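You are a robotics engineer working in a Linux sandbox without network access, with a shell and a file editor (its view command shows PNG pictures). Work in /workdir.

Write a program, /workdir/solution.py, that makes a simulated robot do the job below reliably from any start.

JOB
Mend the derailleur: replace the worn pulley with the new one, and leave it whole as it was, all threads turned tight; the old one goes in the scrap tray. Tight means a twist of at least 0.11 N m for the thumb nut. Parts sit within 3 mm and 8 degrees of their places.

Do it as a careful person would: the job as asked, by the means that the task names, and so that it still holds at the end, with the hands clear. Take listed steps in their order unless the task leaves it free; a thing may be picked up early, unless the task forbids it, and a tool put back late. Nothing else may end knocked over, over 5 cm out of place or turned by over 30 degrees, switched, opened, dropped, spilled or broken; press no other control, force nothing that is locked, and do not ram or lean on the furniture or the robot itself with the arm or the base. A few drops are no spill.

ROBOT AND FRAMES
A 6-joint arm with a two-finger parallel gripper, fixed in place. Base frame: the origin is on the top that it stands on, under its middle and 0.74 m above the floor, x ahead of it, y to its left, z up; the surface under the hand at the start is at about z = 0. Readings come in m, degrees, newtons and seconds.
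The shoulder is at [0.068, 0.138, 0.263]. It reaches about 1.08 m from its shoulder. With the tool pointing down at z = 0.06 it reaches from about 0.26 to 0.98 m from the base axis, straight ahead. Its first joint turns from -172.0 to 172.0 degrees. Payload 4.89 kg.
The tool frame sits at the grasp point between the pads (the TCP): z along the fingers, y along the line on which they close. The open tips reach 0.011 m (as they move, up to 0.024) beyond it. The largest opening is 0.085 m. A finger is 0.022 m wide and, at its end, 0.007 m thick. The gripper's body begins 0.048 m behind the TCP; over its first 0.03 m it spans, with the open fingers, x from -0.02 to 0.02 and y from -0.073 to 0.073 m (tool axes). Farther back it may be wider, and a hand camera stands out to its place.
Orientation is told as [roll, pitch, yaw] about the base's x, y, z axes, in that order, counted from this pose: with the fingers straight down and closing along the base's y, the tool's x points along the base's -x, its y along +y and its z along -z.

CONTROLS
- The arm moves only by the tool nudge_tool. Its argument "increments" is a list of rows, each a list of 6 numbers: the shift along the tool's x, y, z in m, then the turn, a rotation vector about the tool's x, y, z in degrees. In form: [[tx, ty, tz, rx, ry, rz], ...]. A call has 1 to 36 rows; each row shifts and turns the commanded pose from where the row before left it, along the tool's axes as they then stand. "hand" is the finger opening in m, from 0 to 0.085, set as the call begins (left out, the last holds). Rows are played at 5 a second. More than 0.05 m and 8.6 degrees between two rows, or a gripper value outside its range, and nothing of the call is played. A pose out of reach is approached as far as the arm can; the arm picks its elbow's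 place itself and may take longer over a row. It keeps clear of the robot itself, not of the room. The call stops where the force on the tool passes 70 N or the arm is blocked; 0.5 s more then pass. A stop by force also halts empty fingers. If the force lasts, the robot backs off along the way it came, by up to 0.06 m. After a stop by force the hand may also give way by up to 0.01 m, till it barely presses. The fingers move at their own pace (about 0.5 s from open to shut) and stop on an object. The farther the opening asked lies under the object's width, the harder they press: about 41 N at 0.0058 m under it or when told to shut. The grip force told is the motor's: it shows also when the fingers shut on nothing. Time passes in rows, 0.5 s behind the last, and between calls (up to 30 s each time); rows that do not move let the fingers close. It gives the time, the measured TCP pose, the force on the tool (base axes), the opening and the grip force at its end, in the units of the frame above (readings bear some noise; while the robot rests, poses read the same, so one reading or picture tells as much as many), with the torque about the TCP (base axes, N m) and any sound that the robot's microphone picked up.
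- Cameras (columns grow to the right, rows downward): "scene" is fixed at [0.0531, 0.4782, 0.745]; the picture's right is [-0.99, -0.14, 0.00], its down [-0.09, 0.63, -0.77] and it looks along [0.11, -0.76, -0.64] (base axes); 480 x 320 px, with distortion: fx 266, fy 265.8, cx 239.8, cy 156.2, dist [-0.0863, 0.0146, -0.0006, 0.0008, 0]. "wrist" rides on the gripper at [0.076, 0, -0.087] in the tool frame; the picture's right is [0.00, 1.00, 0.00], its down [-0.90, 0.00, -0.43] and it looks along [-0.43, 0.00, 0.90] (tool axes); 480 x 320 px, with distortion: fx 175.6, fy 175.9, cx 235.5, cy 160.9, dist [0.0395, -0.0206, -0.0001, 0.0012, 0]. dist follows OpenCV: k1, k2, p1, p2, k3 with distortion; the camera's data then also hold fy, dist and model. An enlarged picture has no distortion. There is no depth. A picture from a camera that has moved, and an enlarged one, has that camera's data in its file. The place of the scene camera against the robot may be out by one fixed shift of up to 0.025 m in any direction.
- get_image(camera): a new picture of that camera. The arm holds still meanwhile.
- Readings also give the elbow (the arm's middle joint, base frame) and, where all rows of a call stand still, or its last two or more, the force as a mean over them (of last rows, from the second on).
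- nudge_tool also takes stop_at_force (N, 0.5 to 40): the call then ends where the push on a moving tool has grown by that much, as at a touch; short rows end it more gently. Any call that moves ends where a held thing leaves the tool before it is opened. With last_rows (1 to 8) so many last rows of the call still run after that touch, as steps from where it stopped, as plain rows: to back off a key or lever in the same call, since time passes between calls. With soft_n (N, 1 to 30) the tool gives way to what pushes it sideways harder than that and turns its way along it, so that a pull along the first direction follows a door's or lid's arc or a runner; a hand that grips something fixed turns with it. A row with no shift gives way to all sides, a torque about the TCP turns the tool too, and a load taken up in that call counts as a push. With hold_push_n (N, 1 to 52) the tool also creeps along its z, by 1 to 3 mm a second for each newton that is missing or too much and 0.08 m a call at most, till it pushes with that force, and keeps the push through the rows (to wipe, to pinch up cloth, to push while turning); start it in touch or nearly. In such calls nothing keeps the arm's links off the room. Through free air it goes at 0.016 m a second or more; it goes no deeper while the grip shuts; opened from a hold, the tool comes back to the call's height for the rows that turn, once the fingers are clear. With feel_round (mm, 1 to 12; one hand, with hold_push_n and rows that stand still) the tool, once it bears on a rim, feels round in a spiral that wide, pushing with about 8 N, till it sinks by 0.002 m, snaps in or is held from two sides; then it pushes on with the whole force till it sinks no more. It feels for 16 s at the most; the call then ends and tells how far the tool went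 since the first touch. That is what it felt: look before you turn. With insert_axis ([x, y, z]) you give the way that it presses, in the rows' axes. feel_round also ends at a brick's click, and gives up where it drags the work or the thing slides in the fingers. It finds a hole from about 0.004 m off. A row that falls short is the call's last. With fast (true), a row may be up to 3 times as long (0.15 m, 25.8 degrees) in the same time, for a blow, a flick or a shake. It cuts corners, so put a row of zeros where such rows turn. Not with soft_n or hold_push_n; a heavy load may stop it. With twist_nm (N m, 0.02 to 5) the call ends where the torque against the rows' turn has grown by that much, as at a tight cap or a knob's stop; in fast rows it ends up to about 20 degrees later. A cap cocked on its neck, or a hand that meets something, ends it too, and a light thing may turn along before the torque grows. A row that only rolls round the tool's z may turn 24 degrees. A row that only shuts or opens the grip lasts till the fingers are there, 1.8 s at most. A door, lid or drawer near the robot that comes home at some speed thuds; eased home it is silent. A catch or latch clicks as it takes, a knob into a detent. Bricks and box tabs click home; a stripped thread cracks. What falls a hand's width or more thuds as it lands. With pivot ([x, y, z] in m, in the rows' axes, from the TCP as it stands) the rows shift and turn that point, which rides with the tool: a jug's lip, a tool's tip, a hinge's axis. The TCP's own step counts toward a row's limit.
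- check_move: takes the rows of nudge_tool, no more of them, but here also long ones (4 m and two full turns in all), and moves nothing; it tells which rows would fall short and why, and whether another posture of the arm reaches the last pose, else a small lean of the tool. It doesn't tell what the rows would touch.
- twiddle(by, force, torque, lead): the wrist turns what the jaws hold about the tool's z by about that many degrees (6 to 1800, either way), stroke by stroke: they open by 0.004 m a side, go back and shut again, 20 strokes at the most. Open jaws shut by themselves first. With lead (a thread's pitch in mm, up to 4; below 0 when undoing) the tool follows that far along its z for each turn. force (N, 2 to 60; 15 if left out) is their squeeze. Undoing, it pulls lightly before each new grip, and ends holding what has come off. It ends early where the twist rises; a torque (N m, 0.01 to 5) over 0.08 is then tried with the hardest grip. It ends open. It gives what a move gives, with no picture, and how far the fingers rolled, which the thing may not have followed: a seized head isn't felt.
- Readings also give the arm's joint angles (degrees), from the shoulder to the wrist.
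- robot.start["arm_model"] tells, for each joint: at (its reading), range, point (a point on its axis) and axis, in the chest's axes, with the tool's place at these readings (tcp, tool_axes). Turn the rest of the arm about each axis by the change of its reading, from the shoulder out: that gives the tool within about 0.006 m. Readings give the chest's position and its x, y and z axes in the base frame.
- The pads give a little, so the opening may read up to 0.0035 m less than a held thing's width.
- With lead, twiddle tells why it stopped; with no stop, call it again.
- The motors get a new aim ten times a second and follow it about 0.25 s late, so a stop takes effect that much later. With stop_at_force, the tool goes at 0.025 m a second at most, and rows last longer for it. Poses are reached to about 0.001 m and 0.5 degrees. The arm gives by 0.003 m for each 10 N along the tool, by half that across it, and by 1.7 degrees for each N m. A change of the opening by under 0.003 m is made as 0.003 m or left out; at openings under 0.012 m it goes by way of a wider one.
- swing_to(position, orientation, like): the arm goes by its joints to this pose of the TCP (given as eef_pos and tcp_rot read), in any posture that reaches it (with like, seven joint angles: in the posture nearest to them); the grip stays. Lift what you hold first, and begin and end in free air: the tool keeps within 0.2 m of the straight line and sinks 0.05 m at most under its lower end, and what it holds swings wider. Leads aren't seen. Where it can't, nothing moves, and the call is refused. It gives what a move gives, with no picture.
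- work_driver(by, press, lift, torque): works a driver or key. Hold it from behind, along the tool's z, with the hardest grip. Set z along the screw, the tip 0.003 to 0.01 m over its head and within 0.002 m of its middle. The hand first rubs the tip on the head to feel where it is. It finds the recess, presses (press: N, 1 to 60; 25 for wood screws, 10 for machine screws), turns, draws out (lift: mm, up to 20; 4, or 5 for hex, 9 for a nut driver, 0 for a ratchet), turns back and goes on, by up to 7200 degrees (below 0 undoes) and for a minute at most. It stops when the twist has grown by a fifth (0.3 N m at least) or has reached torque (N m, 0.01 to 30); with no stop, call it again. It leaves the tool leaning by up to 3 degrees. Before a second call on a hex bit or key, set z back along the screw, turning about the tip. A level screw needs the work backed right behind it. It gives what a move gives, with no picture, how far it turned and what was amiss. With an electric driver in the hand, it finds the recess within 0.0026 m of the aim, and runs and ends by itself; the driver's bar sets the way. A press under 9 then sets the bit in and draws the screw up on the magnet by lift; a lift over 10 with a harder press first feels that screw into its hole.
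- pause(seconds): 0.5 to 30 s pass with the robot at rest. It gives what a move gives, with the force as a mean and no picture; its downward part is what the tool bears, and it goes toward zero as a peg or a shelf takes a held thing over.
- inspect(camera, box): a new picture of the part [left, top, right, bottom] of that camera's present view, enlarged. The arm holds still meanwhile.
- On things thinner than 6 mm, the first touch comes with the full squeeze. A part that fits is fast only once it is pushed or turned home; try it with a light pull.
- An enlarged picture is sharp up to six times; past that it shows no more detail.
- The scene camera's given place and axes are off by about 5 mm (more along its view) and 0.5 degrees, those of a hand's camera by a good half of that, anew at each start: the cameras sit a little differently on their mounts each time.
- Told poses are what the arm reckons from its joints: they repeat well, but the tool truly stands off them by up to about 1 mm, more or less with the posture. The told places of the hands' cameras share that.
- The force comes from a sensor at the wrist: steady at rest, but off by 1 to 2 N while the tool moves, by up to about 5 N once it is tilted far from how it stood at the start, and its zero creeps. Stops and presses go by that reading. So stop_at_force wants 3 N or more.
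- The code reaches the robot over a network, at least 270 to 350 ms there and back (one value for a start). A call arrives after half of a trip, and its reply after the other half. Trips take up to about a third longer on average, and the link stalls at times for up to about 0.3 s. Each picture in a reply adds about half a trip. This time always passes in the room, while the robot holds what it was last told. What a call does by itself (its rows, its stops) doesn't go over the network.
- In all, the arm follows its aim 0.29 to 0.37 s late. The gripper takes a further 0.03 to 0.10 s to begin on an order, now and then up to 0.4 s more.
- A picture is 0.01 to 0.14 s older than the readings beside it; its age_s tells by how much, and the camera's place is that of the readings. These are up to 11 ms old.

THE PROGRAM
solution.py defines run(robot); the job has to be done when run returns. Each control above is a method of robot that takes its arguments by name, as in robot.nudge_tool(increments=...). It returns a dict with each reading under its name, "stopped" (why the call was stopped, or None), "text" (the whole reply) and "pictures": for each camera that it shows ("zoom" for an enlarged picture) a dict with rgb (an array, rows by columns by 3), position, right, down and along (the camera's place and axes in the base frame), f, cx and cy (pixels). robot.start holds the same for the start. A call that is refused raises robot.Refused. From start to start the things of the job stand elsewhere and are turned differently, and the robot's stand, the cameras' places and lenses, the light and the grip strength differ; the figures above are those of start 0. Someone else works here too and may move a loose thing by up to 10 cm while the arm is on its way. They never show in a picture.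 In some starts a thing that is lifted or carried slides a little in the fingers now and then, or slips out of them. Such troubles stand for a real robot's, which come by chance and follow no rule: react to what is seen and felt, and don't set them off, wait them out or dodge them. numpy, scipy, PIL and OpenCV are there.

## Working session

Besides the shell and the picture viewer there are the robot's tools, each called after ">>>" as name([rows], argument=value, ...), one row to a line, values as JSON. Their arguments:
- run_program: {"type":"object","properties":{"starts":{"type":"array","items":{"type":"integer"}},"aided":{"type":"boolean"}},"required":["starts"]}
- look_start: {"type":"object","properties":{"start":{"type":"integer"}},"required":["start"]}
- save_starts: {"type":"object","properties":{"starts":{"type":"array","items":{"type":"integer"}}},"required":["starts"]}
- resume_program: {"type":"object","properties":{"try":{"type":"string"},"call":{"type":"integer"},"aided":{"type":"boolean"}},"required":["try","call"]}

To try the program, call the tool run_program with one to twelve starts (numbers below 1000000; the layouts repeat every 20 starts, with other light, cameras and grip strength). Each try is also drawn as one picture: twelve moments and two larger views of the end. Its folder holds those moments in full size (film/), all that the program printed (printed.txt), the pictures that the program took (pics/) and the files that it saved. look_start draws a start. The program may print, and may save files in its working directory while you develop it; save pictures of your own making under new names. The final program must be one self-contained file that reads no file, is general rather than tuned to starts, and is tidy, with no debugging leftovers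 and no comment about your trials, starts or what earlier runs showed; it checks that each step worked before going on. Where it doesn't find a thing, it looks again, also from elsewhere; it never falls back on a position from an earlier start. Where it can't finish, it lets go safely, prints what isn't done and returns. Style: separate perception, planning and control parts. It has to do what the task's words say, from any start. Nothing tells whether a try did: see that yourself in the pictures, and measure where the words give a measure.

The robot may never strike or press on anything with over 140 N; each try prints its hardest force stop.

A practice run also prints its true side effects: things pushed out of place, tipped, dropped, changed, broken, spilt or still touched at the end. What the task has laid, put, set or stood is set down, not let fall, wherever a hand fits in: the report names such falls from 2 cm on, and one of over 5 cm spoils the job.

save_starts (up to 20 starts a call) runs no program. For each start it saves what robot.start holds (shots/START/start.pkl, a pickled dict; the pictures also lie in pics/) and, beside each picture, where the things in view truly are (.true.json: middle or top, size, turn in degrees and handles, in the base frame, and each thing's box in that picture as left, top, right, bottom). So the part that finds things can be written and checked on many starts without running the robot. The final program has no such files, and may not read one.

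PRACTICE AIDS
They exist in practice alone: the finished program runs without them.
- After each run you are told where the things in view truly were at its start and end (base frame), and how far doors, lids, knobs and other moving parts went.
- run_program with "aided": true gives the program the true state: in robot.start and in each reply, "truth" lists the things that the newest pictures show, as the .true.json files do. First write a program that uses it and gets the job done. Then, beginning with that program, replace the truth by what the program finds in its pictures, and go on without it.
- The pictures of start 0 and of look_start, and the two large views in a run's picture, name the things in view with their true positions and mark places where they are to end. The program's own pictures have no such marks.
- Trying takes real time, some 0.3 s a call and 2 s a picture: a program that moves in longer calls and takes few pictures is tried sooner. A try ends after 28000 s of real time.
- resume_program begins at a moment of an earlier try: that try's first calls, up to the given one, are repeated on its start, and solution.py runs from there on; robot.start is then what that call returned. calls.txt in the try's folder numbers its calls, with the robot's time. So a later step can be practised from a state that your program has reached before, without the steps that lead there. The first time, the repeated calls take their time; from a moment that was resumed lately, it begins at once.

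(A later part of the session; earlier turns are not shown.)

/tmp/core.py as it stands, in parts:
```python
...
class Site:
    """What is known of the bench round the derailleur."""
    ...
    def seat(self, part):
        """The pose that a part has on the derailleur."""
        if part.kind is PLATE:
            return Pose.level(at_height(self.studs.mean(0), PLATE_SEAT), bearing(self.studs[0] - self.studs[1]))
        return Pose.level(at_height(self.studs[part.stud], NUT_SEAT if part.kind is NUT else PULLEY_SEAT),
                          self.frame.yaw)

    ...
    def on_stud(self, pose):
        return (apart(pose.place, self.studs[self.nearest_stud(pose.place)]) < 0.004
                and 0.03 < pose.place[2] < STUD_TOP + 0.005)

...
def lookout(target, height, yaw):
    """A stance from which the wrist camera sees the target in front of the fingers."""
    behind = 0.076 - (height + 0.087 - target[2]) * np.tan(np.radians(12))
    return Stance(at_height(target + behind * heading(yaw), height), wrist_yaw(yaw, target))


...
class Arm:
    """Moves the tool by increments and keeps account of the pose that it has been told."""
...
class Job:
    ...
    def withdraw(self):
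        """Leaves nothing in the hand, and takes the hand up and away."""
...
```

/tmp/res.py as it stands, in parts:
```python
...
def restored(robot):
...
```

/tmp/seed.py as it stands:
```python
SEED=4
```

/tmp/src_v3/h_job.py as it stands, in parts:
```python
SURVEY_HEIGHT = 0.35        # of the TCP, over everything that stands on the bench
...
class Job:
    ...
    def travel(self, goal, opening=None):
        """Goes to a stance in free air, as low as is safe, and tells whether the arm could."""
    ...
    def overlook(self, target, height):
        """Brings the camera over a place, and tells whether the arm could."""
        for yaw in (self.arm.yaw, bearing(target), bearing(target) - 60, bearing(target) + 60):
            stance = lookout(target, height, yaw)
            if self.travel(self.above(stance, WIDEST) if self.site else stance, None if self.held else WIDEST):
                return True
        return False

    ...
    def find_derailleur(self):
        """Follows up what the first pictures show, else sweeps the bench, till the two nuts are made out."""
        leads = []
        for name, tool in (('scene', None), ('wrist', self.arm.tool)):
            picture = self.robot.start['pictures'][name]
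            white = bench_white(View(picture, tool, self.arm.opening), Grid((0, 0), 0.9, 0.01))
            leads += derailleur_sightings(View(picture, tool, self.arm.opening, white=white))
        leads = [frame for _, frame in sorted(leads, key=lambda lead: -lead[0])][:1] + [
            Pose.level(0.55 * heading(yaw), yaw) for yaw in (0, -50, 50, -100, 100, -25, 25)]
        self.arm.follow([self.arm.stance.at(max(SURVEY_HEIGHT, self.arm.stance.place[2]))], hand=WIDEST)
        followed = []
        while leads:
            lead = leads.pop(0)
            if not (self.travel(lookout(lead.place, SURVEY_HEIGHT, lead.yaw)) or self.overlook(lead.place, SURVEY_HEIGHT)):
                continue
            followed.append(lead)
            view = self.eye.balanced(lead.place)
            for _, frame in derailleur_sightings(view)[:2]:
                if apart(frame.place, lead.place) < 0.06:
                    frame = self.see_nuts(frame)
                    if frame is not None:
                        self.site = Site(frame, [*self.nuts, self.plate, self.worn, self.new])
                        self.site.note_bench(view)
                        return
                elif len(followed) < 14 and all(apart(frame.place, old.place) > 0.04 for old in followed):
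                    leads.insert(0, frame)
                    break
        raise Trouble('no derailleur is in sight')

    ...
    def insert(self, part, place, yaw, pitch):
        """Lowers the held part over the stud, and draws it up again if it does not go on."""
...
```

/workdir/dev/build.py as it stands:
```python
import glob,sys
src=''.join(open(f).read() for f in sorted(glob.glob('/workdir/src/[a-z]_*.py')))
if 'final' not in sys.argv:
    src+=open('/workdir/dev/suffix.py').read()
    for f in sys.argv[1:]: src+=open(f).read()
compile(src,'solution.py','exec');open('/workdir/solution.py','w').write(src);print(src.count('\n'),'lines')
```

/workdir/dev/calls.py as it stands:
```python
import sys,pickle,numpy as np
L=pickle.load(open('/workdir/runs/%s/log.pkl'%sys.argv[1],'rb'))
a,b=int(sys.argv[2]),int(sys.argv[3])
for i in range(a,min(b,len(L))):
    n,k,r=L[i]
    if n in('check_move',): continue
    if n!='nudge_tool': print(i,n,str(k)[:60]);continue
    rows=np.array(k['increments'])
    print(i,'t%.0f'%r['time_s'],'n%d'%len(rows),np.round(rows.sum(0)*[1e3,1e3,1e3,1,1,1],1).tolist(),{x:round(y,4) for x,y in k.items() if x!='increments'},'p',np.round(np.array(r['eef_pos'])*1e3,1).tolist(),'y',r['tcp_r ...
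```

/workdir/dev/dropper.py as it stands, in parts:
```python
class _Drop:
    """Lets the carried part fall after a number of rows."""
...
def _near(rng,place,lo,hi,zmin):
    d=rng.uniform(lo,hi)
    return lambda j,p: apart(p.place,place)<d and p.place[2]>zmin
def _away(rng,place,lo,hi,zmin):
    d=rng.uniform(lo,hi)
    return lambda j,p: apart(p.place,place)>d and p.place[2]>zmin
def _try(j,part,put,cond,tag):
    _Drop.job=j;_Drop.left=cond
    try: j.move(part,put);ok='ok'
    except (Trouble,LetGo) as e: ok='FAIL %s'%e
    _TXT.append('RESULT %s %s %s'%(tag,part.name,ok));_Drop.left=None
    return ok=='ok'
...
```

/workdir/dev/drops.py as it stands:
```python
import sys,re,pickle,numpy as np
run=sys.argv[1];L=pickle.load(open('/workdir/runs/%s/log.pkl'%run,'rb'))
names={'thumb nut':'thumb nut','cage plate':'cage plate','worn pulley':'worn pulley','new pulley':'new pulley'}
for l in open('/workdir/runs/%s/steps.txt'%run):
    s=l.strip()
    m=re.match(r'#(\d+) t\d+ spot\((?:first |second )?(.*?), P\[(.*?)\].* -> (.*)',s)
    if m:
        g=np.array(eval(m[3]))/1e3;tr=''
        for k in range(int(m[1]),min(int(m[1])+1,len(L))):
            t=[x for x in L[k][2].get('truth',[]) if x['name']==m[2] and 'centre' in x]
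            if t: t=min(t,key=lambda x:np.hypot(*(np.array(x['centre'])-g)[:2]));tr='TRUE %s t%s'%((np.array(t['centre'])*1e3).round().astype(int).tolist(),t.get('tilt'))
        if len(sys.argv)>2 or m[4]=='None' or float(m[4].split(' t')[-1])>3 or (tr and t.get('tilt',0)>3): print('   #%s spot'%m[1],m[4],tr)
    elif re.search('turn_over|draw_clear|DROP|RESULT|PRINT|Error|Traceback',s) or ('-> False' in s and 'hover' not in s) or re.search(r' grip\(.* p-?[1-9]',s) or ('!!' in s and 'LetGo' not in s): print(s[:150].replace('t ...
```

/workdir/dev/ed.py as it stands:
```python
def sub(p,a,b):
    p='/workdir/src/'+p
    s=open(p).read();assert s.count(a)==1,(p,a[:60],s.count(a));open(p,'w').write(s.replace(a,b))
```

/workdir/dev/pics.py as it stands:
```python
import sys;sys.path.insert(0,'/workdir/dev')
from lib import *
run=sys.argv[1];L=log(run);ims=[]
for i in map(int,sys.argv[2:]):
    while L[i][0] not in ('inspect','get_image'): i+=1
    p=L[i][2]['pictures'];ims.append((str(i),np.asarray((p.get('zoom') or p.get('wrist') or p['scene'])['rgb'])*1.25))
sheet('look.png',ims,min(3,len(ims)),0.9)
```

View /workdir/pics/look.png

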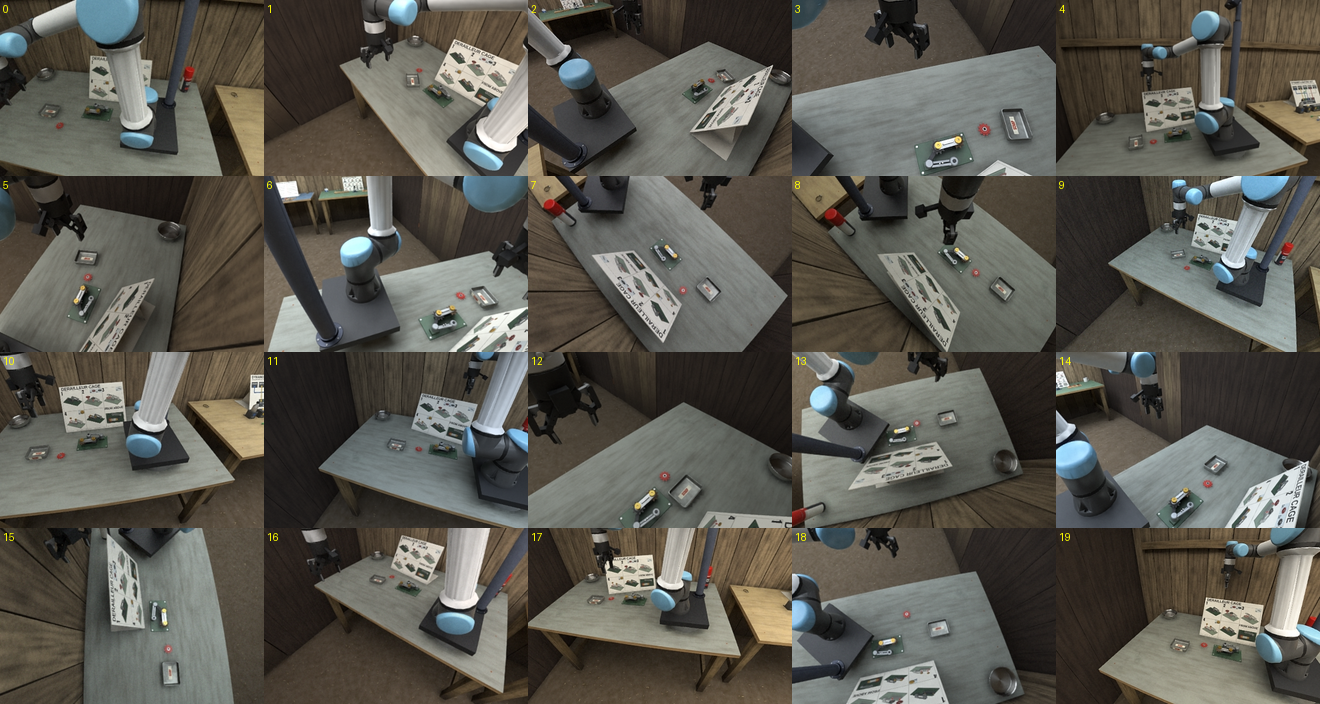

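```bash
cd /workdir && python - <<'E'
import sys;sys.path.insert(0,'dev')
from ed import sub
sub('h_job.py','''            if not (self.travel(lookout(lead.place, SURVEY_HEIGHT, lead.yaw)) or self.overlook(lead.place, SURVEY_HEIGHT)):
''','''            if not (self.travel(lookout(lead.place, SURVEY_HEIGHT, lead.yaw))
                    or self.overlook(lead.place, SURVEY_HEIGHT)):
''')
E
python dev/build.py; cat dev/brief.py
```

```text
1947 lines
import sys,glob,re
# prints the lines of a trace that tell of anything out of the usual
for pat in sys.argv[1:]:
  for d in sorted(glob.glob('/workdir/runs/'+pat)):
    try: L=open(d+'/steps.txt').read().split('\n')
    except Exception: continue
    out=[]
    for l in L:
        s=l.strip()
        odd='!!' in s or '-> False' in s or ' search(' in s or (' spot(' in s and s.endswith('None')) or 'Error' in s
        m=re.search(r'see_hold\(\) -> True hold \[(.*?), (.*?), (.*?)\] world .* t([\d.]+) F',s)
        if m and (abs(float(m[1]))>1.5 or float(m[4])>2.5 or not(16<float(m[3])<24.5)): odd=True
        m=re.search(r'spot\(.*?P\[(.*?), (.*?), .*-> P\[(.*?), (.*?), .* t([\d.]+)$',s)
        if m and (abs(float(m[1])-float(m[3]))+abs(float(m[2])-float(m[4]))>14 or float(m[5])>3): odd=True
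        if odd: out.append('   '+l[:190])
    print(d.split('/')[-1],[l for l in L if 'withdraw' in l][-1:],L[-2]);print('\n'.join(out[:14])) if out else None
```

>>> run_program(starts=[300,301,302,303,304,305,306,307,308,309,310,311])

```text
start 300: the program ran to its end; ended at 926 s after 532 calls; force stops 0; side effects: none; picture: runs/032_start300/film.png
truly, at the start (base frame, m): upper pulley middle [0.336, -0.09, 0.038], turned 180.0 degrees; new pulley middle [0.55, 0.024, 0.005], turned -42.0 degrees; cage plate middle [0.37, -0.09, 0.049], turned 180.0 degrees; thumb nut middle [0.404, -0.09, 0.052], turned 180.0 degrees; thumb nut middle [0.336, -0.09, 0.052], turned 180.0 degrees; worn pulley middle [0.404, -0.09, 0.038], turned 180.0 degrees; scrap tray top [0.67, -0.07, 0.004], turned 180.0 degrees
truly, at the end (base frame, m): upper pulley middle [0.336, -0.09, 0.038], turned -180.0 degrees; new pulley middle [0.404, -0.09, 0.038], turned -139.0 degrees; cage plate middle [0.37, -0.09, 0.049], turned 180.0 degrees; thumb nut middle [0.404, -0.09, 0.052], turned -157.0 degrees; thumb nut middle [0.336, -0.09, 0.052], turned -136.0 degrees; worn pulley middle [0.671, -0.071, 0.009], turned -114.0 degrees; scrap tray top [0.67, -0.07, 0.004], turned 180.0 degrees; scrap tray middle [0.67, -0.07, 0.014], turned 180.0 degrees
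The derailleur is mended.

start 301: the program ran to its end; ended at 999 s after 546 calls; force stops 0; side effects: none; picture: runs/032_start301/film.png
truly, at the start (base frame, m): upper pulley middle [0.386, -0.09, 0.038], turned 180.0 degrees; new pulley middle [0.659, -0.185, 0.005], turned 94.0 degrees; cage plate middle [0.42, -0.09, 0.049], turned 180.0 degrees; thumb nut middle [0.454, -0.09, 0.052], turned 180.0 degrees; thumb nut middle [0.386, -0.09, 0.052], turned 180.0 degrees; worn pulley middle [0.454, -0.09, 0.038], turned 180.0 degrees; scrap tray top [0.599, -0.063, 0.004], turned 144.0 degrees; scrap tray middle [0.599, -0.063, 0.014], turned 144.0 degrees
truly, at the end (base frame, m): upper pulley middle [0.386, -0.09, 0.038], turned -180.0 degrees; new pulley middle [0.454, -0.09, 0.038], turned 24.0 degrees; cage plate middle [0.42, -0.09, 0.049], turned -180.0 degrees; thumb nut middle [0.454, -0.09, 0.052], turned -136.0 degrees; thumb nut middle [0.386, -0.09, 0.052], turned -136.0 degrees; worn pulley middle [0.599, -0.064, 0.009], turned -151.0 degrees; scrap tray top [0.599, -0.063, 0.004], turned 144.0 degrees; scrap tray middle [0.599, -0.063, 0.014], turned 144.0 degrees; leaflet middle [0.325, -0.33, 0.133], turned -171.0 degrees
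The derailleur is mended.

start 302: the program ran to its end; ended at 985 s after 538 calls; force stops 0; side effects: none; picture: runs/032_start302/film.png
truly, at the start (base frame, m): upper pulley middle [0.586, -0.19, 0.038], turned 180.0 degrees; new pulley middle [0.761, -0.206, 0.005], turned 4.0 degrees; cage plate middle [0.62, -0.19, 0.049], turned 180.0 degrees; thumb nut middle [0.654, -0.19, 0.052], turned 180.0 degrees; thumb nut middle [0.586, -0.19, 0.052], turned 180.0 degrees; worn pulley middle [0.654, -0.19, 0.038], turned 180.0 degrees; scrap tray top [0.871, -0.247, 0.004], turned -114.0 degrees
truly, at the end (base frame, m): upper pulley middle [0.586, -0.19, 0.038], turned 180.0 degrees; new pulley middle [0.654, -0.19, 0.038], turned 22.0 degrees; cage plate middle [0.62, -0.19, 0.049], turned 180.0 degrees; thumb nut middle [0.654, -0.19, 0.052], turned -155.0 degrees; thumb nut middle [0.586, -0.19, 0.052], turned -136.0 degrees; worn pulley middle [0.872, -0.25, 0.009], turned 134.0 degrees; scrap tray top [0.871, -0.247, 0.004], turned -114.0 degrees; scrap tray middle [0.871, -0.247, 0.014], turned -114.0 degrees; leaflet middle [0.57, -0.427, 0.133], turned -174.0 degrees; steel parts dish middle [1.18, -0.53, 0.021], turned -173.0 degrees
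The derailleur is mended.

start 303: the program ran to its end; ended at 980 s after 543 calls; force stops 0; side effects: none; picture: runs/032_start303/film.png
truly, at the start (base frame, m): upper pulley middle [0.351, -0.478, 0.038], turned 135.0 degrees; new pulley middle [0.5, -0.599, 0.005], turned -34.0 degrees; cage plate middle [0.375, -0.502, 0.049], turned 135.0 degrees; thumb nut middle [0.399, -0.526, 0.052], turned 135.0 degrees; thumb nut middle [0.351, -0.478, 0.052], turned 135.0 degrees; worn pulley middle [0.399, -0.526, 0.038], turned 135.0 degrees; scrap tray top [0.573, -0.694, 0.004], turned 31.0 degrees; leaflet middle [0.189, -0.657, 0.133], turned 150.0 degrees
truly, at the end (base frame, m): upper pulley middle [0.351, -0.478, 0.038], turned 135.0 degrees; cage plate middle [0.375, -0.502, 0.049], turned 135.0 degrees; worn pulley middle [0.572, -0.696, 0.009], turned 97.0 degrees; scrap tray top [0.573, -0.694, 0.004], turned 31.0 degrees; scrap tray middle [0.573, -0.694, 0.014], turned 31.0 degrees; leaflet middle [0.189, -0.657, 0.133], turned 150.0 degrees
The derailleur is mended.

start 304: the program ran to its end; ended at 1241 s after 597 calls; force stops 0; side effects: none; picture: runs/032_start304/film.png
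truly, at the start (base frame, m): upper pulley middle [0.286, -0.14, 0.038], turned 180.0 degrees; new pulley middle [0.468, -0.131, 0.005], turned 44.0 degrees; cage plate middle [0.32, -0.14, 0.049], turned 180.0 degrees; scrap tray top [0.579, -0.133, 0.004], turned 98.0 degrees; scrap tray middle [0.579, -0.133, 0.014], turned 98.0 degrees
truly, at the end (base frame, m): cage plate middle [0.32, -0.14, 0.049], turned -180.0 degrees; worn pulley middle [0.58, -0.134, 0.009], turned 164.0 degrees; scrap tray top [0.579, -0.133, 0.004], turned 98.0 degrees; scrap tray middle [0.579, -0.133, 0.014], turned 98.0 degrees; leaflet middle [0.329, -0.385, 0.133], turned -170.0 degrees
the cage plate: it slipped out of the fingers
The derailleur is mended.

start 305: the program ran to its end; ended at 976 s after 536 calls; force stops 0; side effects: none; picture: runs/032_start305/film.png
truly, at the start (base frame, m): upper pulley middle [0.386, -0.19, 0.038], turned 180.0 degrees; new pulley middle [0.534, -0.166, 0.005], turned 103.0 degrees; cage plate middle [0.42, -0.19, 0.049], turned 180.0 degrees; thumb nut middle [0.454, -0.19, 0.052], turned 180.0 degrees; thumb nut middle [0.386, -0.19, 0.052], turned 180.0 degrees; worn pulley middle [0.454, -0.19, 0.038], turned 180.0 degrees; scrap tray top [0.645, -0.106, 0.004], turned 100.0 degrees; leaflet middle [0.305, -0.407, 0.133], turned 166.0 degrees
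truly, at the end (base frame, m): upper pulley middle [0.386, -0.19, 0.038], turned 180.0 degrees; new pulley middle [0.454, -0.19, 0.038], turned 90.0 degrees; cage plate middle [0.42, -0.19, 0.049], turned 180.0 degrees; thumb nut middle [0.454, -0.19, 0.052], turned -156.0 degrees; thumb nut middle [0.386, -0.19, 0.052], turned -136.0 degrees; worn pulley middle [0.646, -0.107, 0.009], turned 166.0 degrees; scrap tray top [0.645, -0.106, 0.004], turned 100.0 degrees; scrap tray middle [0.645, -0.106, 0.014], turned 100.0 degrees
The derailleur is mended.

start 306: the program ran to its end; ended at 969 s after 530 calls; force stops 0; side effects: none; picture: runs/032_start306/film.png
truly, at the start (base frame, m): upper pulley middle [0.336, -0.19, 0.038], turned 180.0 degrees; new pulley middle [0.527, -0.115, 0.005], turned 71.0 degrees; cage plate middle [0.37, -0.19, 0.049], turned 180.0 degrees; thumb nut middle [0.404, -0.19, 0.052], turned 180.0 degrees; thumb nut middle [0.336, -0.19, 0.052], turned 180.0 degrees; worn pulley middle [0.404, -0.19, 0.038], turned 180.0 degrees; scrap tray top [0.626, -0.168, 0.004], turned -99.0 degrees; leaflet middle [0.368, -0.407, 0.133], turned -164.0 degrees
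truly, at the end (base frame, m): upper pulley middle [0.336, -0.19, 0.038], turned 180.0 degrees; new pulley middle [0.404, -0.19, 0.038], turned 74.0 degrees; cage plate middle [0.37, -0.19, 0.049], turned -180.0 degrees; thumb nut middle [0.404, -0.19, 0.052], turned -135.0 degrees; thumb nut middle [0.336, -0.19, 0.052], turned -136.0 degrees; worn pulley middle [0.627, -0.17, 0.009], turned 148.0 degrees; scrap tray top [0.626, -0.168, 0.004], turned -99.0 degrees; scrap tray middle [0.626, -0.168, 0.014], turned -99.0 degrees; leaflet middle [0.368, -0.407, 0.133], turned -164.0 degrees
The derailleur is mended.

start 307: the program ran to its end; ended at 1054 s after 563 calls; force stops 0; side effects: none; picture: runs/032_start307/film.png
truly, at the start (base frame, m): upper pulley middle [0.422, -0.407, 0.038], turned 135.0 degrees; new pulley middle [0.528, -0.642, 0.005], turned 152.0 degrees; cage plate middle [0.446, -0.431, 0.049], turned 135.0 degrees; thumb nut middle [0.47, -0.455, 0.052], turned 135.0 degrees; thumb nut middle [0.422, -0.407, 0.052], turned 135.0 degrees; worn pulley middle [0.47, -0.455, 0.038], turned 135.0 degrees; scrap tray top [0.672, -0.629, 0.004], turned 135.0 degrees; leaflet middle [0.306, -0.64, 0.133], turned 135.0 degrees
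truly, at the end (base frame, m): upper pulley middle [0.422, -0.407, 0.038], turned 135.0 degrees; worn pulley middle [0.672, -0.631, 0.009], turned -159.0 degrees; scrap tray top [0.672, -0.629, 0.004], turned 135.0 degrees; scrap tray middle [0.672, -0.629, 0.014], turned 135.0 degrees; leaflet middle [0.306, -0.64, 0.133], turned 135.0 degrees
the first thumb nut: it slipped out of the fingers
The derailleur is mended.

start 308: the program ran to its end; ended at 1004 s after 565 calls; force stops 0; side effects: none; picture: runs/032_start308/film.png
truly, at the start (base frame, m): upper pulley middle [0.421, -0.407, 0.038], turned 135.0 degrees; new pulley middle [0.534, -0.531, 0.005], turned 173.0 degrees; cage plate middle [0.445, -0.431, 0.049], turned 135.0 degrees; thumb nut middle [0.47, -0.455, 0.052], turned 135.0 degrees; thumb nut middle [0.421, -0.407, 0.052], turned 135.0 degrees; worn pulley middle [0.47, -0.455, 0.038], turned 135.0 degrees; scrap tray top [0.672, -0.629, 0.004], turned 135.0 degrees; leaflet middle [0.224, -0.627, 0.133], turned 125.0 degrees
truly, at the end (base frame, m): upper pulley middle [0.421, -0.407, 0.038], turned 135.0 degrees; new pulley middle [0.47, -0.455, 0.038], turned 78.0 degrees; cage plate middle [0.446, -0.431, 0.049], turned 135.0 degrees; worn pulley middle [0.672, -0.631, 0.009], turned -159.0 degrees; scrap tray top [0.672, -0.629, 0.004], turned 135.0 degrees; scrap tray middle [0.672, -0.629, 0.014], turned 135.0 degrees
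the second thumb nut: it slipped out of the fingers
The derailleur is mended.

start 309: the program ran to its end; ended at 977 s after 532 calls; force stops 0; side effects: none; picture: runs/032_start309/film.png
truly, at the start (base frame, m): upper pulley middle [0.336, -0.09, 0.038], turned 180.0 degrees; new pulley middle [0.428, 0.002, 0.005], turned 154.0 degrees; cage plate middle [0.37, -0.09, 0.049], turned 180.0 degrees; thumb nut middle [0.404, -0.09, 0.052], turned 180.0 degrees; thumb nut middle [0.336, -0.09, 0.052], turned 180.0 degrees; worn pulley middle [0.404, -0.09, 0.038], turned 180.0 degrees; scrap tray top [0.575, -0.099, 0.004], turned 44.0 degrees; scrap tray middle [0.575, -0.099, 0.014], turned 44.0 degrees; leaflet middle [0.337, -0.39, 0.133], turned -176.0 degrees
truly, at the end (base frame, m): upper pulley middle [0.336, -0.09, 0.038], turned -179.0 degrees; new pulley middle [0.404, -0.09, 0.038], turned -172.0 degrees; cage plate middle [0.37, -0.09, 0.049], turned -180.0 degrees; thumb nut middle [0.404, -0.09, 0.052], turned -136.0 degrees; thumb nut middle [0.336, -0.09, 0.052], turned -135.0 degrees; worn pulley middle [0.577, -0.1, 0.009], turned 109.0 degrees; scrap tray top [0.575, -0.099, 0.004], turned 44.0 degrees; scrap tray middle [0.575, -0.099, 0.014], turned 44.0 degrees; leaflet middle [0.337, -0.39, 0.133], turned -176.0 degrees
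The derailleur is mended.

start 310: the program ran to its end; ended at 952 s after 534 calls; force stops 0; side effects: none; picture: runs/032_start310/film.png
truly, at the start (base frame, m): upper pulley middle [0.336, -0.14, 0.038], turned 180.0 degrees; new pulley middle [0.53, -0.08, 0.005], turned 162.0 degrees; cage plate middle [0.37, -0.14, 0.049], turned 180.0 degrees; thumb nut middle [0.404, -0.14, 0.052], turned 180.0 degrees; thumb nut middle [0.336, -0.14, 0.052], turned 180.0 degrees; worn pulley middle [0.404, -0.14, 0.038], turned 180.0 degrees; scrap tray top [0.67, -0.12, 0.004], turned 180.0 degrees; leaflet middle [0.331, -0.401, 0.133], turned -180.0 degrees
truly, at the end (base frame, m): upper pulley middle [0.336, -0.14, 0.038], turned -180.0 degrees; new pulley middle [0.404, -0.14, 0.038], turned 123.0 degrees; cage plate middle [0.37, -0.14, 0.049], turned -180.0 degrees; thumb nut middle [0.404, -0.14, 0.052], turned -153.0 degrees; thumb nut middle [0.336, -0.14, 0.052], turned -136.0 degrees; worn pulley middle [0.671, -0.121, 0.009], turned -110.0 degrees; scrap tray top [0.67, -0.12, 0.004], turned -180.0 degrees; scrap tray middle [0.67, -0.12, 0.014], turned -180.0 degrees
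The derailleur is mended.

start 311: the program ran to its end; ended at 996 s after 540 calls; force stops 0; side effects: none; picture: runs/032_start311/film.png
truly, at the start (base frame, m): upper pulley middle [0.286, -0.19, 0.038], turned 180.0 degrees; new pulley middle [0.463, -0.18, 0.005], turned -88.0 degrees; cage plate middle [0.32, -0.19, 0.049], turned 180.0 degrees; thumb nut middle [0.354, -0.19, 0.052], turned 180.0 degrees; thumb nut middle [0.286, -0.19, 0.052], turned 180.0 degrees; worn pulley middle [0.354, -0.19, 0.038], turned 180.0 degrees; scrap tray top [0.62, -0.17, 0.004], turned 180.0 degrees; leaflet middle [0.345, -0.464, 0.133], turned 167.0 degrees; scrap tray middle [0.62, -0.17, 0.014], turned 180.0 degrees
truly, at the end (base frame, m): upper pulley middle [0.286, -0.19, 0.038], turned 180.0 degrees; new pulley middle [0.354, -0.19, 0.038], turned -172.0 degrees; cage plate middle [0.321, -0.19, 0.049], turned -180.0 degrees; thumb nut middle [0.354, -0.19, 0.052], turned -166.0 degrees; thumb nut middle [0.286, -0.19, 0.052], turned 60.0 degrees; worn pulley middle [0.62, -0.172, 0.009], turned -114.0 degrees; scrap tray top [0.62, -0.17, 0.004], turned -180.0 degrees; scrap tray middle [0.62, -0.17, 0.014], turned -180.0 degrees; leaflet middle [0.345, -0.464, 0.133], turned 167.0 degrees
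The derailleur is mended.
```

```bash
cd /workdir; python dev/brief.py '032*' | cut -c1-200
```

```text
032_start300 ['#531 t922 withdraw() -> None'] cpu 16 s
032_start301 ['#545 t994 withdraw() -> None'] cpu 20 s
     #285 t522 spot(new pulley, P[642.4, -187.7, 12.0] y0.0 t0.0) -> P[658.5, -186.1, 5.0] y-4.4 t0.0
     #312 t561 spot(cage plate, P[420.7, 61.2, 6.0] y-0.5 t0.0) -> None
     #313 t561 search(cage plate) -> None
032_start302 ['#537 t980 withdraw() -> None'] cpu 16 s
     #335 t577 insert(second thumb nut, [585.5, -190.2, 52.0], 28.21, 0) -> False
032_start303 ['#542 t975 withdraw() -> None'] cpu 17 s
     #324 t563 spot(second thumb nut, P[353.2, -354.4, 6.0] y31.5 t0.0) -> None
     #325 t563 search(second thumb nut) -> None
032_start304 ['#596 t1236 withdraw() -> None'] cpu 18 s
    #267 t568 park(cage plate) !! LetGo('it slipped out of the fingers')
     #267 t568 hover([356.6, 0.3, 0.0], 0.06464) !! LetGo('it slipped out of the fingers')
    #271 t572 search(cage plate) -> None
032_start305 ['#535 t970 withdraw() -> None'] cpu 16 s
032_start306 ['#529 t964 withdraw() -> None'] cpu 16 s
032_start307 ['#562 t1049 withdraw() -> None'] cpu 20 s
    #121 t224 park(first thumb nut) !! LetGo('it slipped out of the fingers')
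     #121 t224 hover([580.2, -452.9, 0.0], -17) !! LetGo('it slipped out of the fingers')
    #125 t227 search(first thumb nut) -> None
     #300 t545 spot(new pulley, P[525.6, -637.6, 12.0] y0.0 t0.0) -> None
     #301 t545 search(new pulley) -> None
032_start308 ['#564 t999 withdraw() -> None'] cpu 18 s
     #324 t558 spot(second thumb nut, P[425.5, -284.8, 6.0] y3.4 t0.0) -> None
     #325 t558 search(second thumb nut) -> None
    #342 t584 mount(second thumb nut) !! LetGo('it slipped out of the fingers')
    #345 t589 search(second thumb nut) -> None
032_start309 ['#531 t972 withdraw() -> None'] cpu 17 s
     #317 t560 spot(second thumb nut, P[356.6, 25.4, 6.0] y63.5 t0.0) -> None
     #318 t560 search(second thumb nut) -> None
      #323 t566 spot(second thumb nut, P[434.3, 62.5, 12.0] y0.0 t0.0) -> P[447.6, 65.7, 6.0] y4.6 t0.0
032_start310 ['#533 t947 withdraw() -> None'] cpu 17 s
     #279 t487 spot(new pulley, P[526.3, -81.7, 12.0] y0.0 t0.0) -> None
     #280 t487 search(new pulley) -> None
032_start311 ['#539 t990 withdraw() -> None'] cpu 16 s
```

```bash
cd /workdir && grep -A4 "#335 t577 insert" runs/032_start302/steps.txt | cut -c1-200; grep -B1 "#335 t577 insert" runs/032_start302/steps.txt | head -1 | cut -c1-200; python dev/calls.py 032_start302 335 346 | cut -c1-210; for s in 304 307 308; do grep -A8 "slipped" runs/032_start$s/steps.txt | grep "search\|spot" | head -2 | cut -c1-150; done; python dev/calls.py 032_start304 266 270 | cut -c1-230;  python dev/calls.py 032_start307 120 124 | cut -c1-230; python dev/calls.py 032_start308 341 344 | cut -c1-230
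```

```text
  #335 t577 insert(second thumb nut, [585.5, -190.2, 52.0], 28.21, 0) -> False
   #337 t581 see_hold() -> True hold [-0.9, -0.2, 19.9] world P[586.3, -190.6, 60.1] y88.4 t0.2 F[-1.6, 0.8, 0.0] w0.0216 g33.1
  #341 t584 see_hold() -> True hold [-0.7, 0.4, 21.1] world P[585.2, -190.0, 68.7] y88.4 t0.1 F[-0.7, 0.1, -0.2] w0.0216 g32.8
  #342 t584 insert(second thumb nut, [585.5, -190.2, 52.0], 28.21, 0) -> True
   #347 t592 see_hold() -> True hold [-0.8, 0.2, 21.4] world P[585.5, -190.3, 56.9] y88.8 t0.4 F[-0.5, 0.6, 0.3] w0.0216 g34.1
  #334 t577 see_hold() -> True hold [-0.1, 0.8, 21.4] world P[585.1, -190.0, 68.5] y88.3 t0.2 F[-0.8, 0.0, -0.6] w0.0216 g33.5
335 t579 n2 [-0.5, -0.7, 4.5, 0.0, 0.0, 0.0] {} p [585.7, -190.7, 85.4] y 28.2 F [-0.9, 1.1, -0.2] T [-0.12, -0.11, 0.0] w 0.0216 g 33.1  
336 t581 n5 [0.0, 0.0, 8.8, 0.0, 0.0, 0.0] {'stop_at_force': 6} p [585.4, -190.8, 80.0] y 28.2 F [-1.6, 0.8, 0.0] T [-0.06, -0.16, 0.0] w 0.0216 g 33.1 stopped in row 5: the force on the tool  
337 inspect {'camera': 'wrist', 'box': [194, 164, 274, 218]}
338 t583 n3 [0.0, 0.0, -8.9, 0.0, 0.0, 0.0] {'stop_at_force': 15} p [585.5, -191.0, 89.9] y 28.2 F [-0.7, 0.4, 0.1] T [-0.03, -0.09, -0.01] w 0.0216 g 33.2  
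340 t584 n1 [0.5, 0.7, 0.0, 0.0, 0.0, 0.0] {} p [584.8, -190.6, 89.8] y 28.2 F [-0.7, 0.1, -0.2] T [0.0, -0.1, -0.01] w 0.0216 g 32.8  
341 inspect {'camera': 'wrist', 'box': [193, 166, 273, 220]}
342 t586 n2 [0.1, -0.3, 3.8, 0.0, 0.0, 0.0] {} p [584.7, -190.2, 86.7] y 28.2 F [-0.8, 0.4, -0.5] T [-0.02, -0.09, 0.0] w 0.0216 g 32.6  
343 t588 n1 [0.0, -0.6, 0.0, 0.0, 0.0, 0.0] {} p [585.5, -191.5, 86.6] y 28.2 F [-0.8, 0.2, 0.0] T [-0.01, -0.1, 0.01] w 0.0216 g 32.8  
344 t589 n1 [0.1, 0.6, 0.0, 0.0, 0.0, 0.0] {} p [584.7, -190.4, 86.6] y 28.2 F [-0.9, 0.3, 0.3] T [-0.02, -0.13, 0.0] w 0.0216 g 33.0  
345 t590 n1 [-0.1, -0.5, 0.0, 0.0, 0.0, 0.0] {} p [584.8, -190.7, 86.4] y 28.2 F [-0.9, 0.2, 0.0] T [0.0, -0.12, 0.0] w 0.0216 g 33.5  
 #271 t572 search(cage plate) -> None
  #276 t578 spot(cage plate, P[347.1, -29.6, 12.0] y0.0 t0.0) -> P[348.6, -31.0, 6.0] y-3.7 t0.0
 #125 t227 search(first thumb nut) -> None
  #130 t232 spot(first thumb nut, P[471.9, -462.7, 12.0] y0.0 t0.0) -> P[470.0, -455.5, 57.0] y-1.8 t0.4
 #345 t589 search(second thumb nut) -> None
  #350 t594 spot(second thumb nut, P[387.9, -301.4, 12.0] y0.0 t0.0) -> P[386.8, -302.4, 6.0] y17.3 t0.0
266 t568 n7 [0.0, 0.0, -20.7, 0.0, 0.0, 0.0] {'stop_at_force': 9} p [320.3, -139.6, 92.4] y -0.1 F [-0.4, 0.1, -1.2] T [0.02, -0.08, -0.03] w 0.006 g 34.4  
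269 t571 n8 [-36.6, 139.8, 27.0, 0.0, 0.0, 0.0] {} p [356.3, 0.5, 65.3] y -0.1 F [-0.4, 0.4, -0.2] T [-0.01, -0.1, 0.0] w 0.0 g 28.8 stopped in row 8: the held thing left th 
120 t224 n4 [0.0, 0.0, -9.4, 0.0, 0.0, 0.0] {'stop_at_force': 9} p [470.0, -455.4, 90.5] y -16.8 F [-0.7, -0.2, -0.6] T [0.03, -0.1, 0.0] w 0.0216 g 0.1  
123 t226 n6 [-104.7, 35.2, 27.0, 0.0, 0.0, 0.0] {} p [474.1, -455.7, 90.5] y -16.8 F [-0.6, -0.2, 0.2] T [0.03, -0.09, -0.01] w 0.0133 g 0.0 stopped in row 1: the held thing left th 
341 t584 n16 [0.0, 0.0, -45.1, 0.0, 0.0, 0.0] {'stop_at_force': 9} p [368.2, -243.6, 72.1] y 143.3 F [0.2, 0.2, -0.7] T [-0.01, 0.03, -0.01] w 0.0216 g 39.2  
343 t588 n25 [-63.7, 73.5, -18.4, 0.0, 0.0, -199.6] {} p [392.1, -315.1, 80.6] y -129.2 F [-0.1, -0.4, 0.4] T [0.07, 0.0, -0.01] w 0.0136 g 0.1 stopped in row 12: the held thing left t 
```

```bash
cd /workdir && cat /tmp/p_nut.py; python dev/mkres.py 032_start300; grep -n "^#" runs/032_start300/steps.txt | cut -c1-70
```

```text
def _at(rng,j,z):
    y=rng.uniform(0.004,0.042)
    return lambda j,p: abs(j.site.frame.inward(p.place)[1]-y)<0.01 and p.place[2]>z
def _run(robot):
    j=restored(robot);rng=np.random.default_rng(SEED);nut=j.nuts[1];seat=j.site.seat(nut)
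    Job.wind_on=lambda s,b:setattr(s.arm,'carried_width',None)
    Site.sits_home=lambda s,p:s.on_stud(p.pose)
    for n in range(4):
        if not _try(j,nut,j.mount,_at(rng,j,0.06),'mount%d'%n): break
        if not _try(j,nut,j.park,_at(rng,j,0.066),'park%d'%n): break
    j.withdraw()
[5, 11, 32, 129, 226, 245, 248, 272, 295, 318, 420, 526, 530, 532]
1:#1 t0 find_derailleur() -> None
3:#6 t5 survey() -> None tray P[663.3, -61.1, 0.1] y0.1 t0.1
8:#12 t15 measure_derailleur() -> None mount [-3.6, -5.7, 1.3, 1.5, 0.
9:#33 t34 move(first thumb nut, g) -> None
22:#130 t220 move(second thumb nut, g) -> None
35:#227 t406 move(cage plate, g) -> None
46:#246 t428 find_tray() -> None tray P[671.6, -71.2, -0.3] y0.4 t0.1
48:#249 t434 move(worn pulley, g) -> None
63:#273 t465 move(new pulley, g) -> None
74:#296 t497 move(cage plate, g) -> None
85:#319 t525 move(second thumb nut, g) -> None
98:#421 t720 move(first thumb nut, g) -> None
111:#527 t916 check_scrap() -> None
116:#531 t922 withdraw() -> None
```

```bash
cd /workdir && cat > /tmp/p_nut.py <<'E'
_follow=Arm.follow
def _fine(s,stances,step=0.04,**o):
    return _follow(s,stances,min(step,0.005) if s.carried_width and _Drop.left else step,**o)
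Arm.follow=_fine
def _run(robot):
    j=restored(robot);rng=np.random.default_rng(SEED)
    Job.wind_on=lambda s,b:setattr(s.arm,'carried_width',None)
    Site.sits_home=lambda s,p:s.on_stud(p.pose)
    for n in range(6):
        nut=j.nuts[n%2];seat=j.site.seat(nut)
        if not _try(j,nut,j.mount,_near(rng,seat.place,0.003,0.04,0.06),'mount%d'%n): break
        if not _try(j,nut,j.park,_away(rng,seat.place,0.002,0.035,0.066),'park%d'%n): break
    j.withdraw()
E
python dev/mkres.py 032_start300 318; echo SEED=5 > /tmp/seed.py && python dev/build.py /tmp/res.py dev/dropper.py /tmp/seed.py /tmp/p_nut.py
```

```text
2011 lines
```

>>> resume_program(try="032_start300", call=318, aided=true)

```text
start 300: the program ran to its end; ended at 1075 s after 510 calls; force stops 0; side effects: none; picture: runs/033_start300/film.png
truly, at the start (base frame, m): upper pulley middle [0.336, -0.09, 0.038], turned 180.0 degrees; new pulley middle [0.55, 0.024, 0.005], turned -42.0 degrees; cage plate middle [0.37, -0.09, 0.049], turned 180.0 degrees; thumb nut middle [0.404, -0.09, 0.052], turned 180.0 degrees; thumb nut middle [0.336, -0.09, 0.052], turned 180.0 degrees; worn pulley middle [0.404, -0.09, 0.038], turned 180.0 degrees; scrap tray top [0.67, -0.07, 0.004], turned 180.0 degrees
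truly, at the end (base frame, m): upper pulley middle [0.336, -0.091, 0.038], turned -179.0 degrees; new pulley middle [0.404, -0.09, 0.038], turned -140.0 degrees; cage plate middle [0.37, -0.09, 0.049], turned -180.0 degrees; thumb nut middle [0.396, -0.041, 0.011], turned -70.0 degrees; thumb nut middle [0.356, -0.005, 0.011], turned 90.0 degrees; worn pulley middle [0.671, -0.071, 0.009], turned -114.0 degrees; scrap tray top [0.67, -0.07, 0.004], turned 180.0 degrees; scrap tray middle [0.67, -0.07, 0.014], turned 180.0 degrees; leaflet middle [0.246, -0.327, 0.133], turned 180.0 degrees
```

```bash
cd /workdir && python dev/drops.py 033_start300 | grep -v "slipped out" | sed 's/the first thumb //;s/first thumb //' | head -80
```

```text
DROP nut at P[56.4, 23.4, 69.1] y80.1 t0.5
RESULT mount0 nut ok
DROP nut at P[56.4, 23.4, 69.1] y64.6 t0.7
   #65 spot None TRUE [356, 1, 6] t0
   #69 spot P[369.7, 86.4, 11.0] y-56.7 t90.0 TRUE [370, 87, 11] t90
   #74 spot P[371.4, 88.2, 11.1] y-53.3 t91.4 TRUE [370, 87, 11] t90
   #109 spot P[371.3, 87.8, 11.0] y-57.2 t89.9 TRUE [370, 87, 11] t90
RESULT park0 nut ok
DROP nut at P[-30.1, 18.3, 69.5] y83.3 t0.3
RESULT mount1 nut ok
DROP nut at P[-31.6, 13.4, 69.6] y43.2 t0.7
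   #208 spot P[342.3, -53.4, 10.3] y-5.4 t153.5 TRUE [341, -53, 10] t153
   #212 spot None TRUE [341, -53, 10] t153
   #218 spot P[342.6, -53.3, 10.3] y12.5 t153.1 TRUE [341, -53, 10] t153
   #223 spot None TRUE [341, -53, 10] t153
   #229 spot P[342.5, -53.1, 10.3] y12.4 t153.3 TRUE [341, -53, 10] t153
   #234 spot None TRUE [341, -53, 10] t153
   #240 spot P[342.6, -53.5, 10.3] y12.5 t153.3 TRUE [341, -53, 10] t153
#250 t796 see_hold() -> False hold [-0.1, 0.7, 21.4] world P[342.6, -53.5, 10.3] y12.5 t153.3 F[0.78, -0.79, 0.21] w0.0216 g35.3
   #260 spot P[356.8, -4.1, 11.1] y-90.7 t91.2 TRUE [356, -5, 11] t90
RESULT park1 nut ok
#261 t816 move(nut, g) !! Trouble('nut could not be taken')
DROP nut at P[33.4, 3.9, 69.5] y47.0 t0.3
   #282 spot P[394.0, -37.2, 11.1] y-83.8 t89.2 TRUE [393, -37, 11] t90
#283 t848 take(nut) !! Trouble('nut could not be taken')
   #294 spot P[393.6, -36.6, 11.0] y87.8 t89.7 TRUE [393, -37, 11] t90
#304 t856 grip(nut, S[390.8, -28.1, 30.3] y-72.2 p-25, 0.0346) -> False
   #323 spot P[393.8, -41.3, 11.2] y-65.8 t88.3 TRUE [395, -42, 11] t90
   #328 spot P[395.9, -40.9, 11.1] y-67.7 t90.7 TRUE [395, -42, 11] t90
#332 t884 grip(nut, S[392.7, -32.5, 30.3] y-69.2 p-25, 0.0346) -> False
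   #340 spot P[395.5, -40.9, 11.0] y-69.9 t89.9 TRUE [395, -42, 11] t90
#344 t898 grip(nut, S[395.5, -40.9, 32.3] y-69.8 p0, 0.0346) -> False
   #355 spot P[395.7, -41.1, 11.1] y-70.7 t89.4 TRUE [395, -42, 11] t90
#357 t912 grip(nut, S[395.7, -41.1, 32.3] y-70.2 p-0, 0.0346) -> False
   #368 spot P[395.6, -41.2, 11.1] y-70.9 t89.3 TRUE [395, -42, 11] t90
#370 t927 grip(nut, S[395.6, -41.2, 32.3] y-70.2 p0, 0.0346) -> False
   #379 spot P[395.8, -41.4, 11.0] y-70.4 t89.6 TRUE [395, -42, 11] t90
#382 t940 grip(nut, S[395.8, -41.4, 32.3] y-70.0 p-0, 0.0346) -> False
   #394 spot P[396.1, -41.3, 11.0] y-70.3 t89.5 TRUE [395, -42, 11] t90
#397 t955 grip(nut, S[396.1, -41.3, 32.3] y-70.0 p0, 0.0346) -> False
   #409 spot P[395.8, -40.9, 11.1] y-70.3 t89.3 TRUE [395, -42, 11] t90
#411 t971 grip(nut, S[395.8, -40.9, 32.3] y-69.8 p0, 0.0346) -> False
   #421 spot P[396.2, -40.7, 11.0] y-70.1 t89.5 TRUE [395, -42, 11] t90
#425 t985 grip(nut, S[396.2, -40.7, 32.3] y-69.9 p-0, 0.0346) -> False
   #436 spot P[396.5, -40.6, 11.0] y-70.1 t89.7 TRUE [396, -42, 11] t90
#440 t999 grip(nut, S[396.5, -40.6, 32.3] y-70.0 p-0, 0.0346) -> False
   #450 spot P[396.5, -40.8, 11.0] y-70.6 t89.4 TRUE [396, -42, 11] t90
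#454 t1012 grip(nut, S[396.5, -40.8, 32.3] y-70.3 p0, 0.0346) -> False
   #467 spot P[396.4, -40.8, 11.1] y-70.6 t89.2 TRUE [396, -42, 11] t90
#471 t1028 grip(nut, S[396.4, -40.8, 32.3] y-70.3 p0, 0.0346) -> False
   #484 spot P[396.3, -41.2, 11.0] y-70.7 t89.6 TRUE [396, -42, 11] t90
#487 t1044 grip(nut, S[396.3, -41.2, 32.3] y-70.6 p0, 0.0346) -> False
   #499 spot P[396.7, -40.7, 11.0] y-70.4 t89.8 TRUE [396, -41, 11] t90
#503 t1060 grip(nut, S[396.7, -40.7, 32.3] y-70.4 p-0, 0.0346) -> False
RESULT mount2 nut FAIL the nut could not be taken
```

```bash
cd /workdir && python dev/calls.py 033_start300 344 352 | cut -c1-220; python dev/calls.py 033_start300 304 312 | cut -c1-220; grep -A3 "#357 t912" runs/033_start300/steps.txt | cut -c1-150; sed -n '/#69 /,/RESULT park0/p' runs/033_start300/steps.txt | cut -c1-170 | head -16; python dev/pics.py 033_start300 282 340 355
```

```text
344 t899 n3 [0.0, 0.0, 25.5, 0.0, 0.0, 0.0] {'hand': 0.0346} p [394.8, -40.8, 48.2] y -70.0 F [0.2, -0.8, 0.3] T [0.11, 0.02, 0.02] w 0.0343 g 0.0  
345 t900 n1 [-0.3, 0.5, 0.0, 0.0, 0.0, 0.0] {} p [394.8, -40.8, 48.3] y -70.0 F [0.1, -1.0, 0.4] T [0.14, 0.0, 0.02] w 0.0343 g 0.0  
346 t902 n1 [-0.3, 0.5, 0.0, 0.0, 0.0, 0.0] {} p [396.2, -41.3, 48.2] y -70.0 F [0.2, -1.3, 0.3] T [0.18, 0.03, 0.02] w 0.0343 g 0.1  
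347 t903 n1 [0.5, -0.4, 0.0, 0.0, 0.0, 0.0] {} p [395.7, -40.2, 48.2] y -70.0 F [0.1, -1.2, 0.0] T [0.17, 0.02, 0.02] w 0.0343 g 0.1  
348 t905 n9 [0.0, 0.0, 16.1, 0.0, 0.0, 0.0] {'stop_at_force': 6} p [395.1, -40.5, 32.3] y -70.0 F [0.9, -1.0, 0.3] T [0.14, 0.12, 0.02] w 0.0343 g 0.1  
349 t907 n2 [0.0, 0.0, 0.0, 0.0, 0.0, 0.0] {'hand': 0.0136} p [395.0, -40.5, 32.3] y -70.0 F [0.5, -1.1, 0.3] T [0.15, 0.07, 0.03] w 0.0135 g 0.2  
350 t908 n2 [0.0, 0.0, 0.0, 0.0, 0.0, 0.0] {'hand': 0.0346} p [395.1, -40.5, 32.3] y -70.0 F [0.4, -1.0, 0.3] T [0.14, 0.05, 0.02] w 0.0343 g 0.1  
351 t910 n3 [0.0, 0.0, -41.6, 0.0, 0.0, 0.0] {} p [395.5, -40.4, 74.1] y -70.0 F [0.2, -0.7, -0.4] T [0.08, 0.02, 0.0] w 0.0343 g 0.1  
304 t861 n2 [3.4, -0.3, 5.7, 0.0, 0.0, 0.1] {'hand': 0.0346} p [390.4, -28.2, 51.2] y -72.2 F [0.6, -0.9, 0.7] T [0.17, 0.08, -0.01] w 0.0343 g 0.1  
305 t862 n1 [0.0, 0.3, 0.0, 0.0, 0.0, 0.0] {} p [390.3, -28.2, 51.2] y -72.2 F [0.6, -0.9, 0.7] T [0.16, 0.1, -0.01] w 0.0343 g 0.1  
306 t863 n1 [0.0, 0.4, 0.0, 0.0, 0.0, 0.0] {} p [391.2, -28.0, 51.3] y -72.2 F [0.5, -0.9, 0.6] T [0.15, 0.09, -0.02] w 0.0343 g 0.1  
307 t864 n1 [0.0, -0.3, 0.0, 0.0, 0.0, 0.0] {} p [391.2, -28.0, 51.3] y -72.2 F [0.7, -1.0, 0.8] T [0.2, 0.11, -0.02] w 0.0343 g 0.0  
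308 t867 n11 [8.8, 0.0, 18.8, 0.0, 0.0, 0.0] {'stop_at_force': 6} p [390.7, -27.9, 30.2] y -72.2 F [0.8, -0.7, 0.3] T [0.13, 0.11, -0.03] w 0.0343 g 0.1  
309 t869 n2 [0.0, 0.0, 0.0, 0.0, 0.0, 0.0] {'hand': 0.0136} p [390.6, -27.9, 30.1] y -72.2 F [0.8, -0.7, 0.3] T [0.11, 0.12, -0.03] w 0.0135 g 0.1  
310 t870 n2 [0.0, 0.0, 0.0, 0.0, 0.0, 0.0] {'hand': 0.0346} p [390.6, -27.9, 30.1] y -72.2 F [0.7, -0.8, 0.3] T [0.13, 0.1, -0.02] w 0.0343 g 0.0  
311 t872 n3 [-13.5, 0.0, -28.8, 0.0, 0.0, 0.0] {} p [390.6, -27.7, 61.4] y -72.2 F [0.5, -0.9, -0.5] T [0.11, 0.07, -0.03] w 0.0343 g 0.0  
  #357 t912 grip(first thumb nut, S[395.7, -41.1, 32.3] y-70.2 p-0, 0.0346) -> False
  #368 t927 spot(first thumb nut, P[395.7, -41.1, 11.1] y-70.7 t89.4) -> P[395.6, -41.2, 11.1] y-70.9 t89.3
  #370 t927 grip(first thumb nut, S[395.6, -41.2, 32.3] y-70.2 p0, 0.0346) -> False
  #379 t940 spot(first thumb nut, P[395.6, -41.2, 11.1] y-70.9 t89.3) -> P[395.8, -41.4, 11.0] y-70.4 t89.6
  #69 t607 spot(first thumb nut, P[370.3, 78.2, 12.0] y0.0 t0.0) -> P[369.7, 86.4, 11.0] y-56.7 t90.0
 #70 t607 take(first thumb nut) -> None
  #74 t620 spot(first thumb nut, P[369.7, 86.4, 11.0] y-56.7 t90.0) -> P[371.4, 88.2, 11.1] y-53.3 t91.4
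  #109 t636 spot(first thumb nut, P[371.4, 88.2, 11.1] y-53.3 t91.4) -> P[371.3, 87.8, 11.0] y-57.2 t89.9
  #122 t636 grip(first thumb nut, S[371.3, 87.8, 32.2] y33.0 p0, 0.0346) -> True
   #128 t649 see_hold() -> True hold [0.5, 0.1, 22.6] world P[371.2, 88.0, 10.4] y-57.2 t89.9 F[0.49, -0.95, 0.56] w0.0216 g35.8
  #129 t649 lift() -> True
 #130 t653 park(first thumb nut) -> None
  #130 t653 hover([370.8, 88.1, 0.0], 13.36) -> True
  #133 t658 set_down(first thumb nut) -> True
   #133 t658 see_hold() -> True hold [0.1, 0.0, 22.7] world P[371.3, 88.7, 46.9] y-139.8 t34.6 F[-0.9, 2.3, -0.7] w0.0216 g35.4
   #138 t666 spot(first thumb nut, P[371.8, 88.7, 9.8] y-139.8 t34.6) -> P[376.9, 90.3, 6.0] y-3.8 t0.0
RESULT park0 the first thumb nut ok
```

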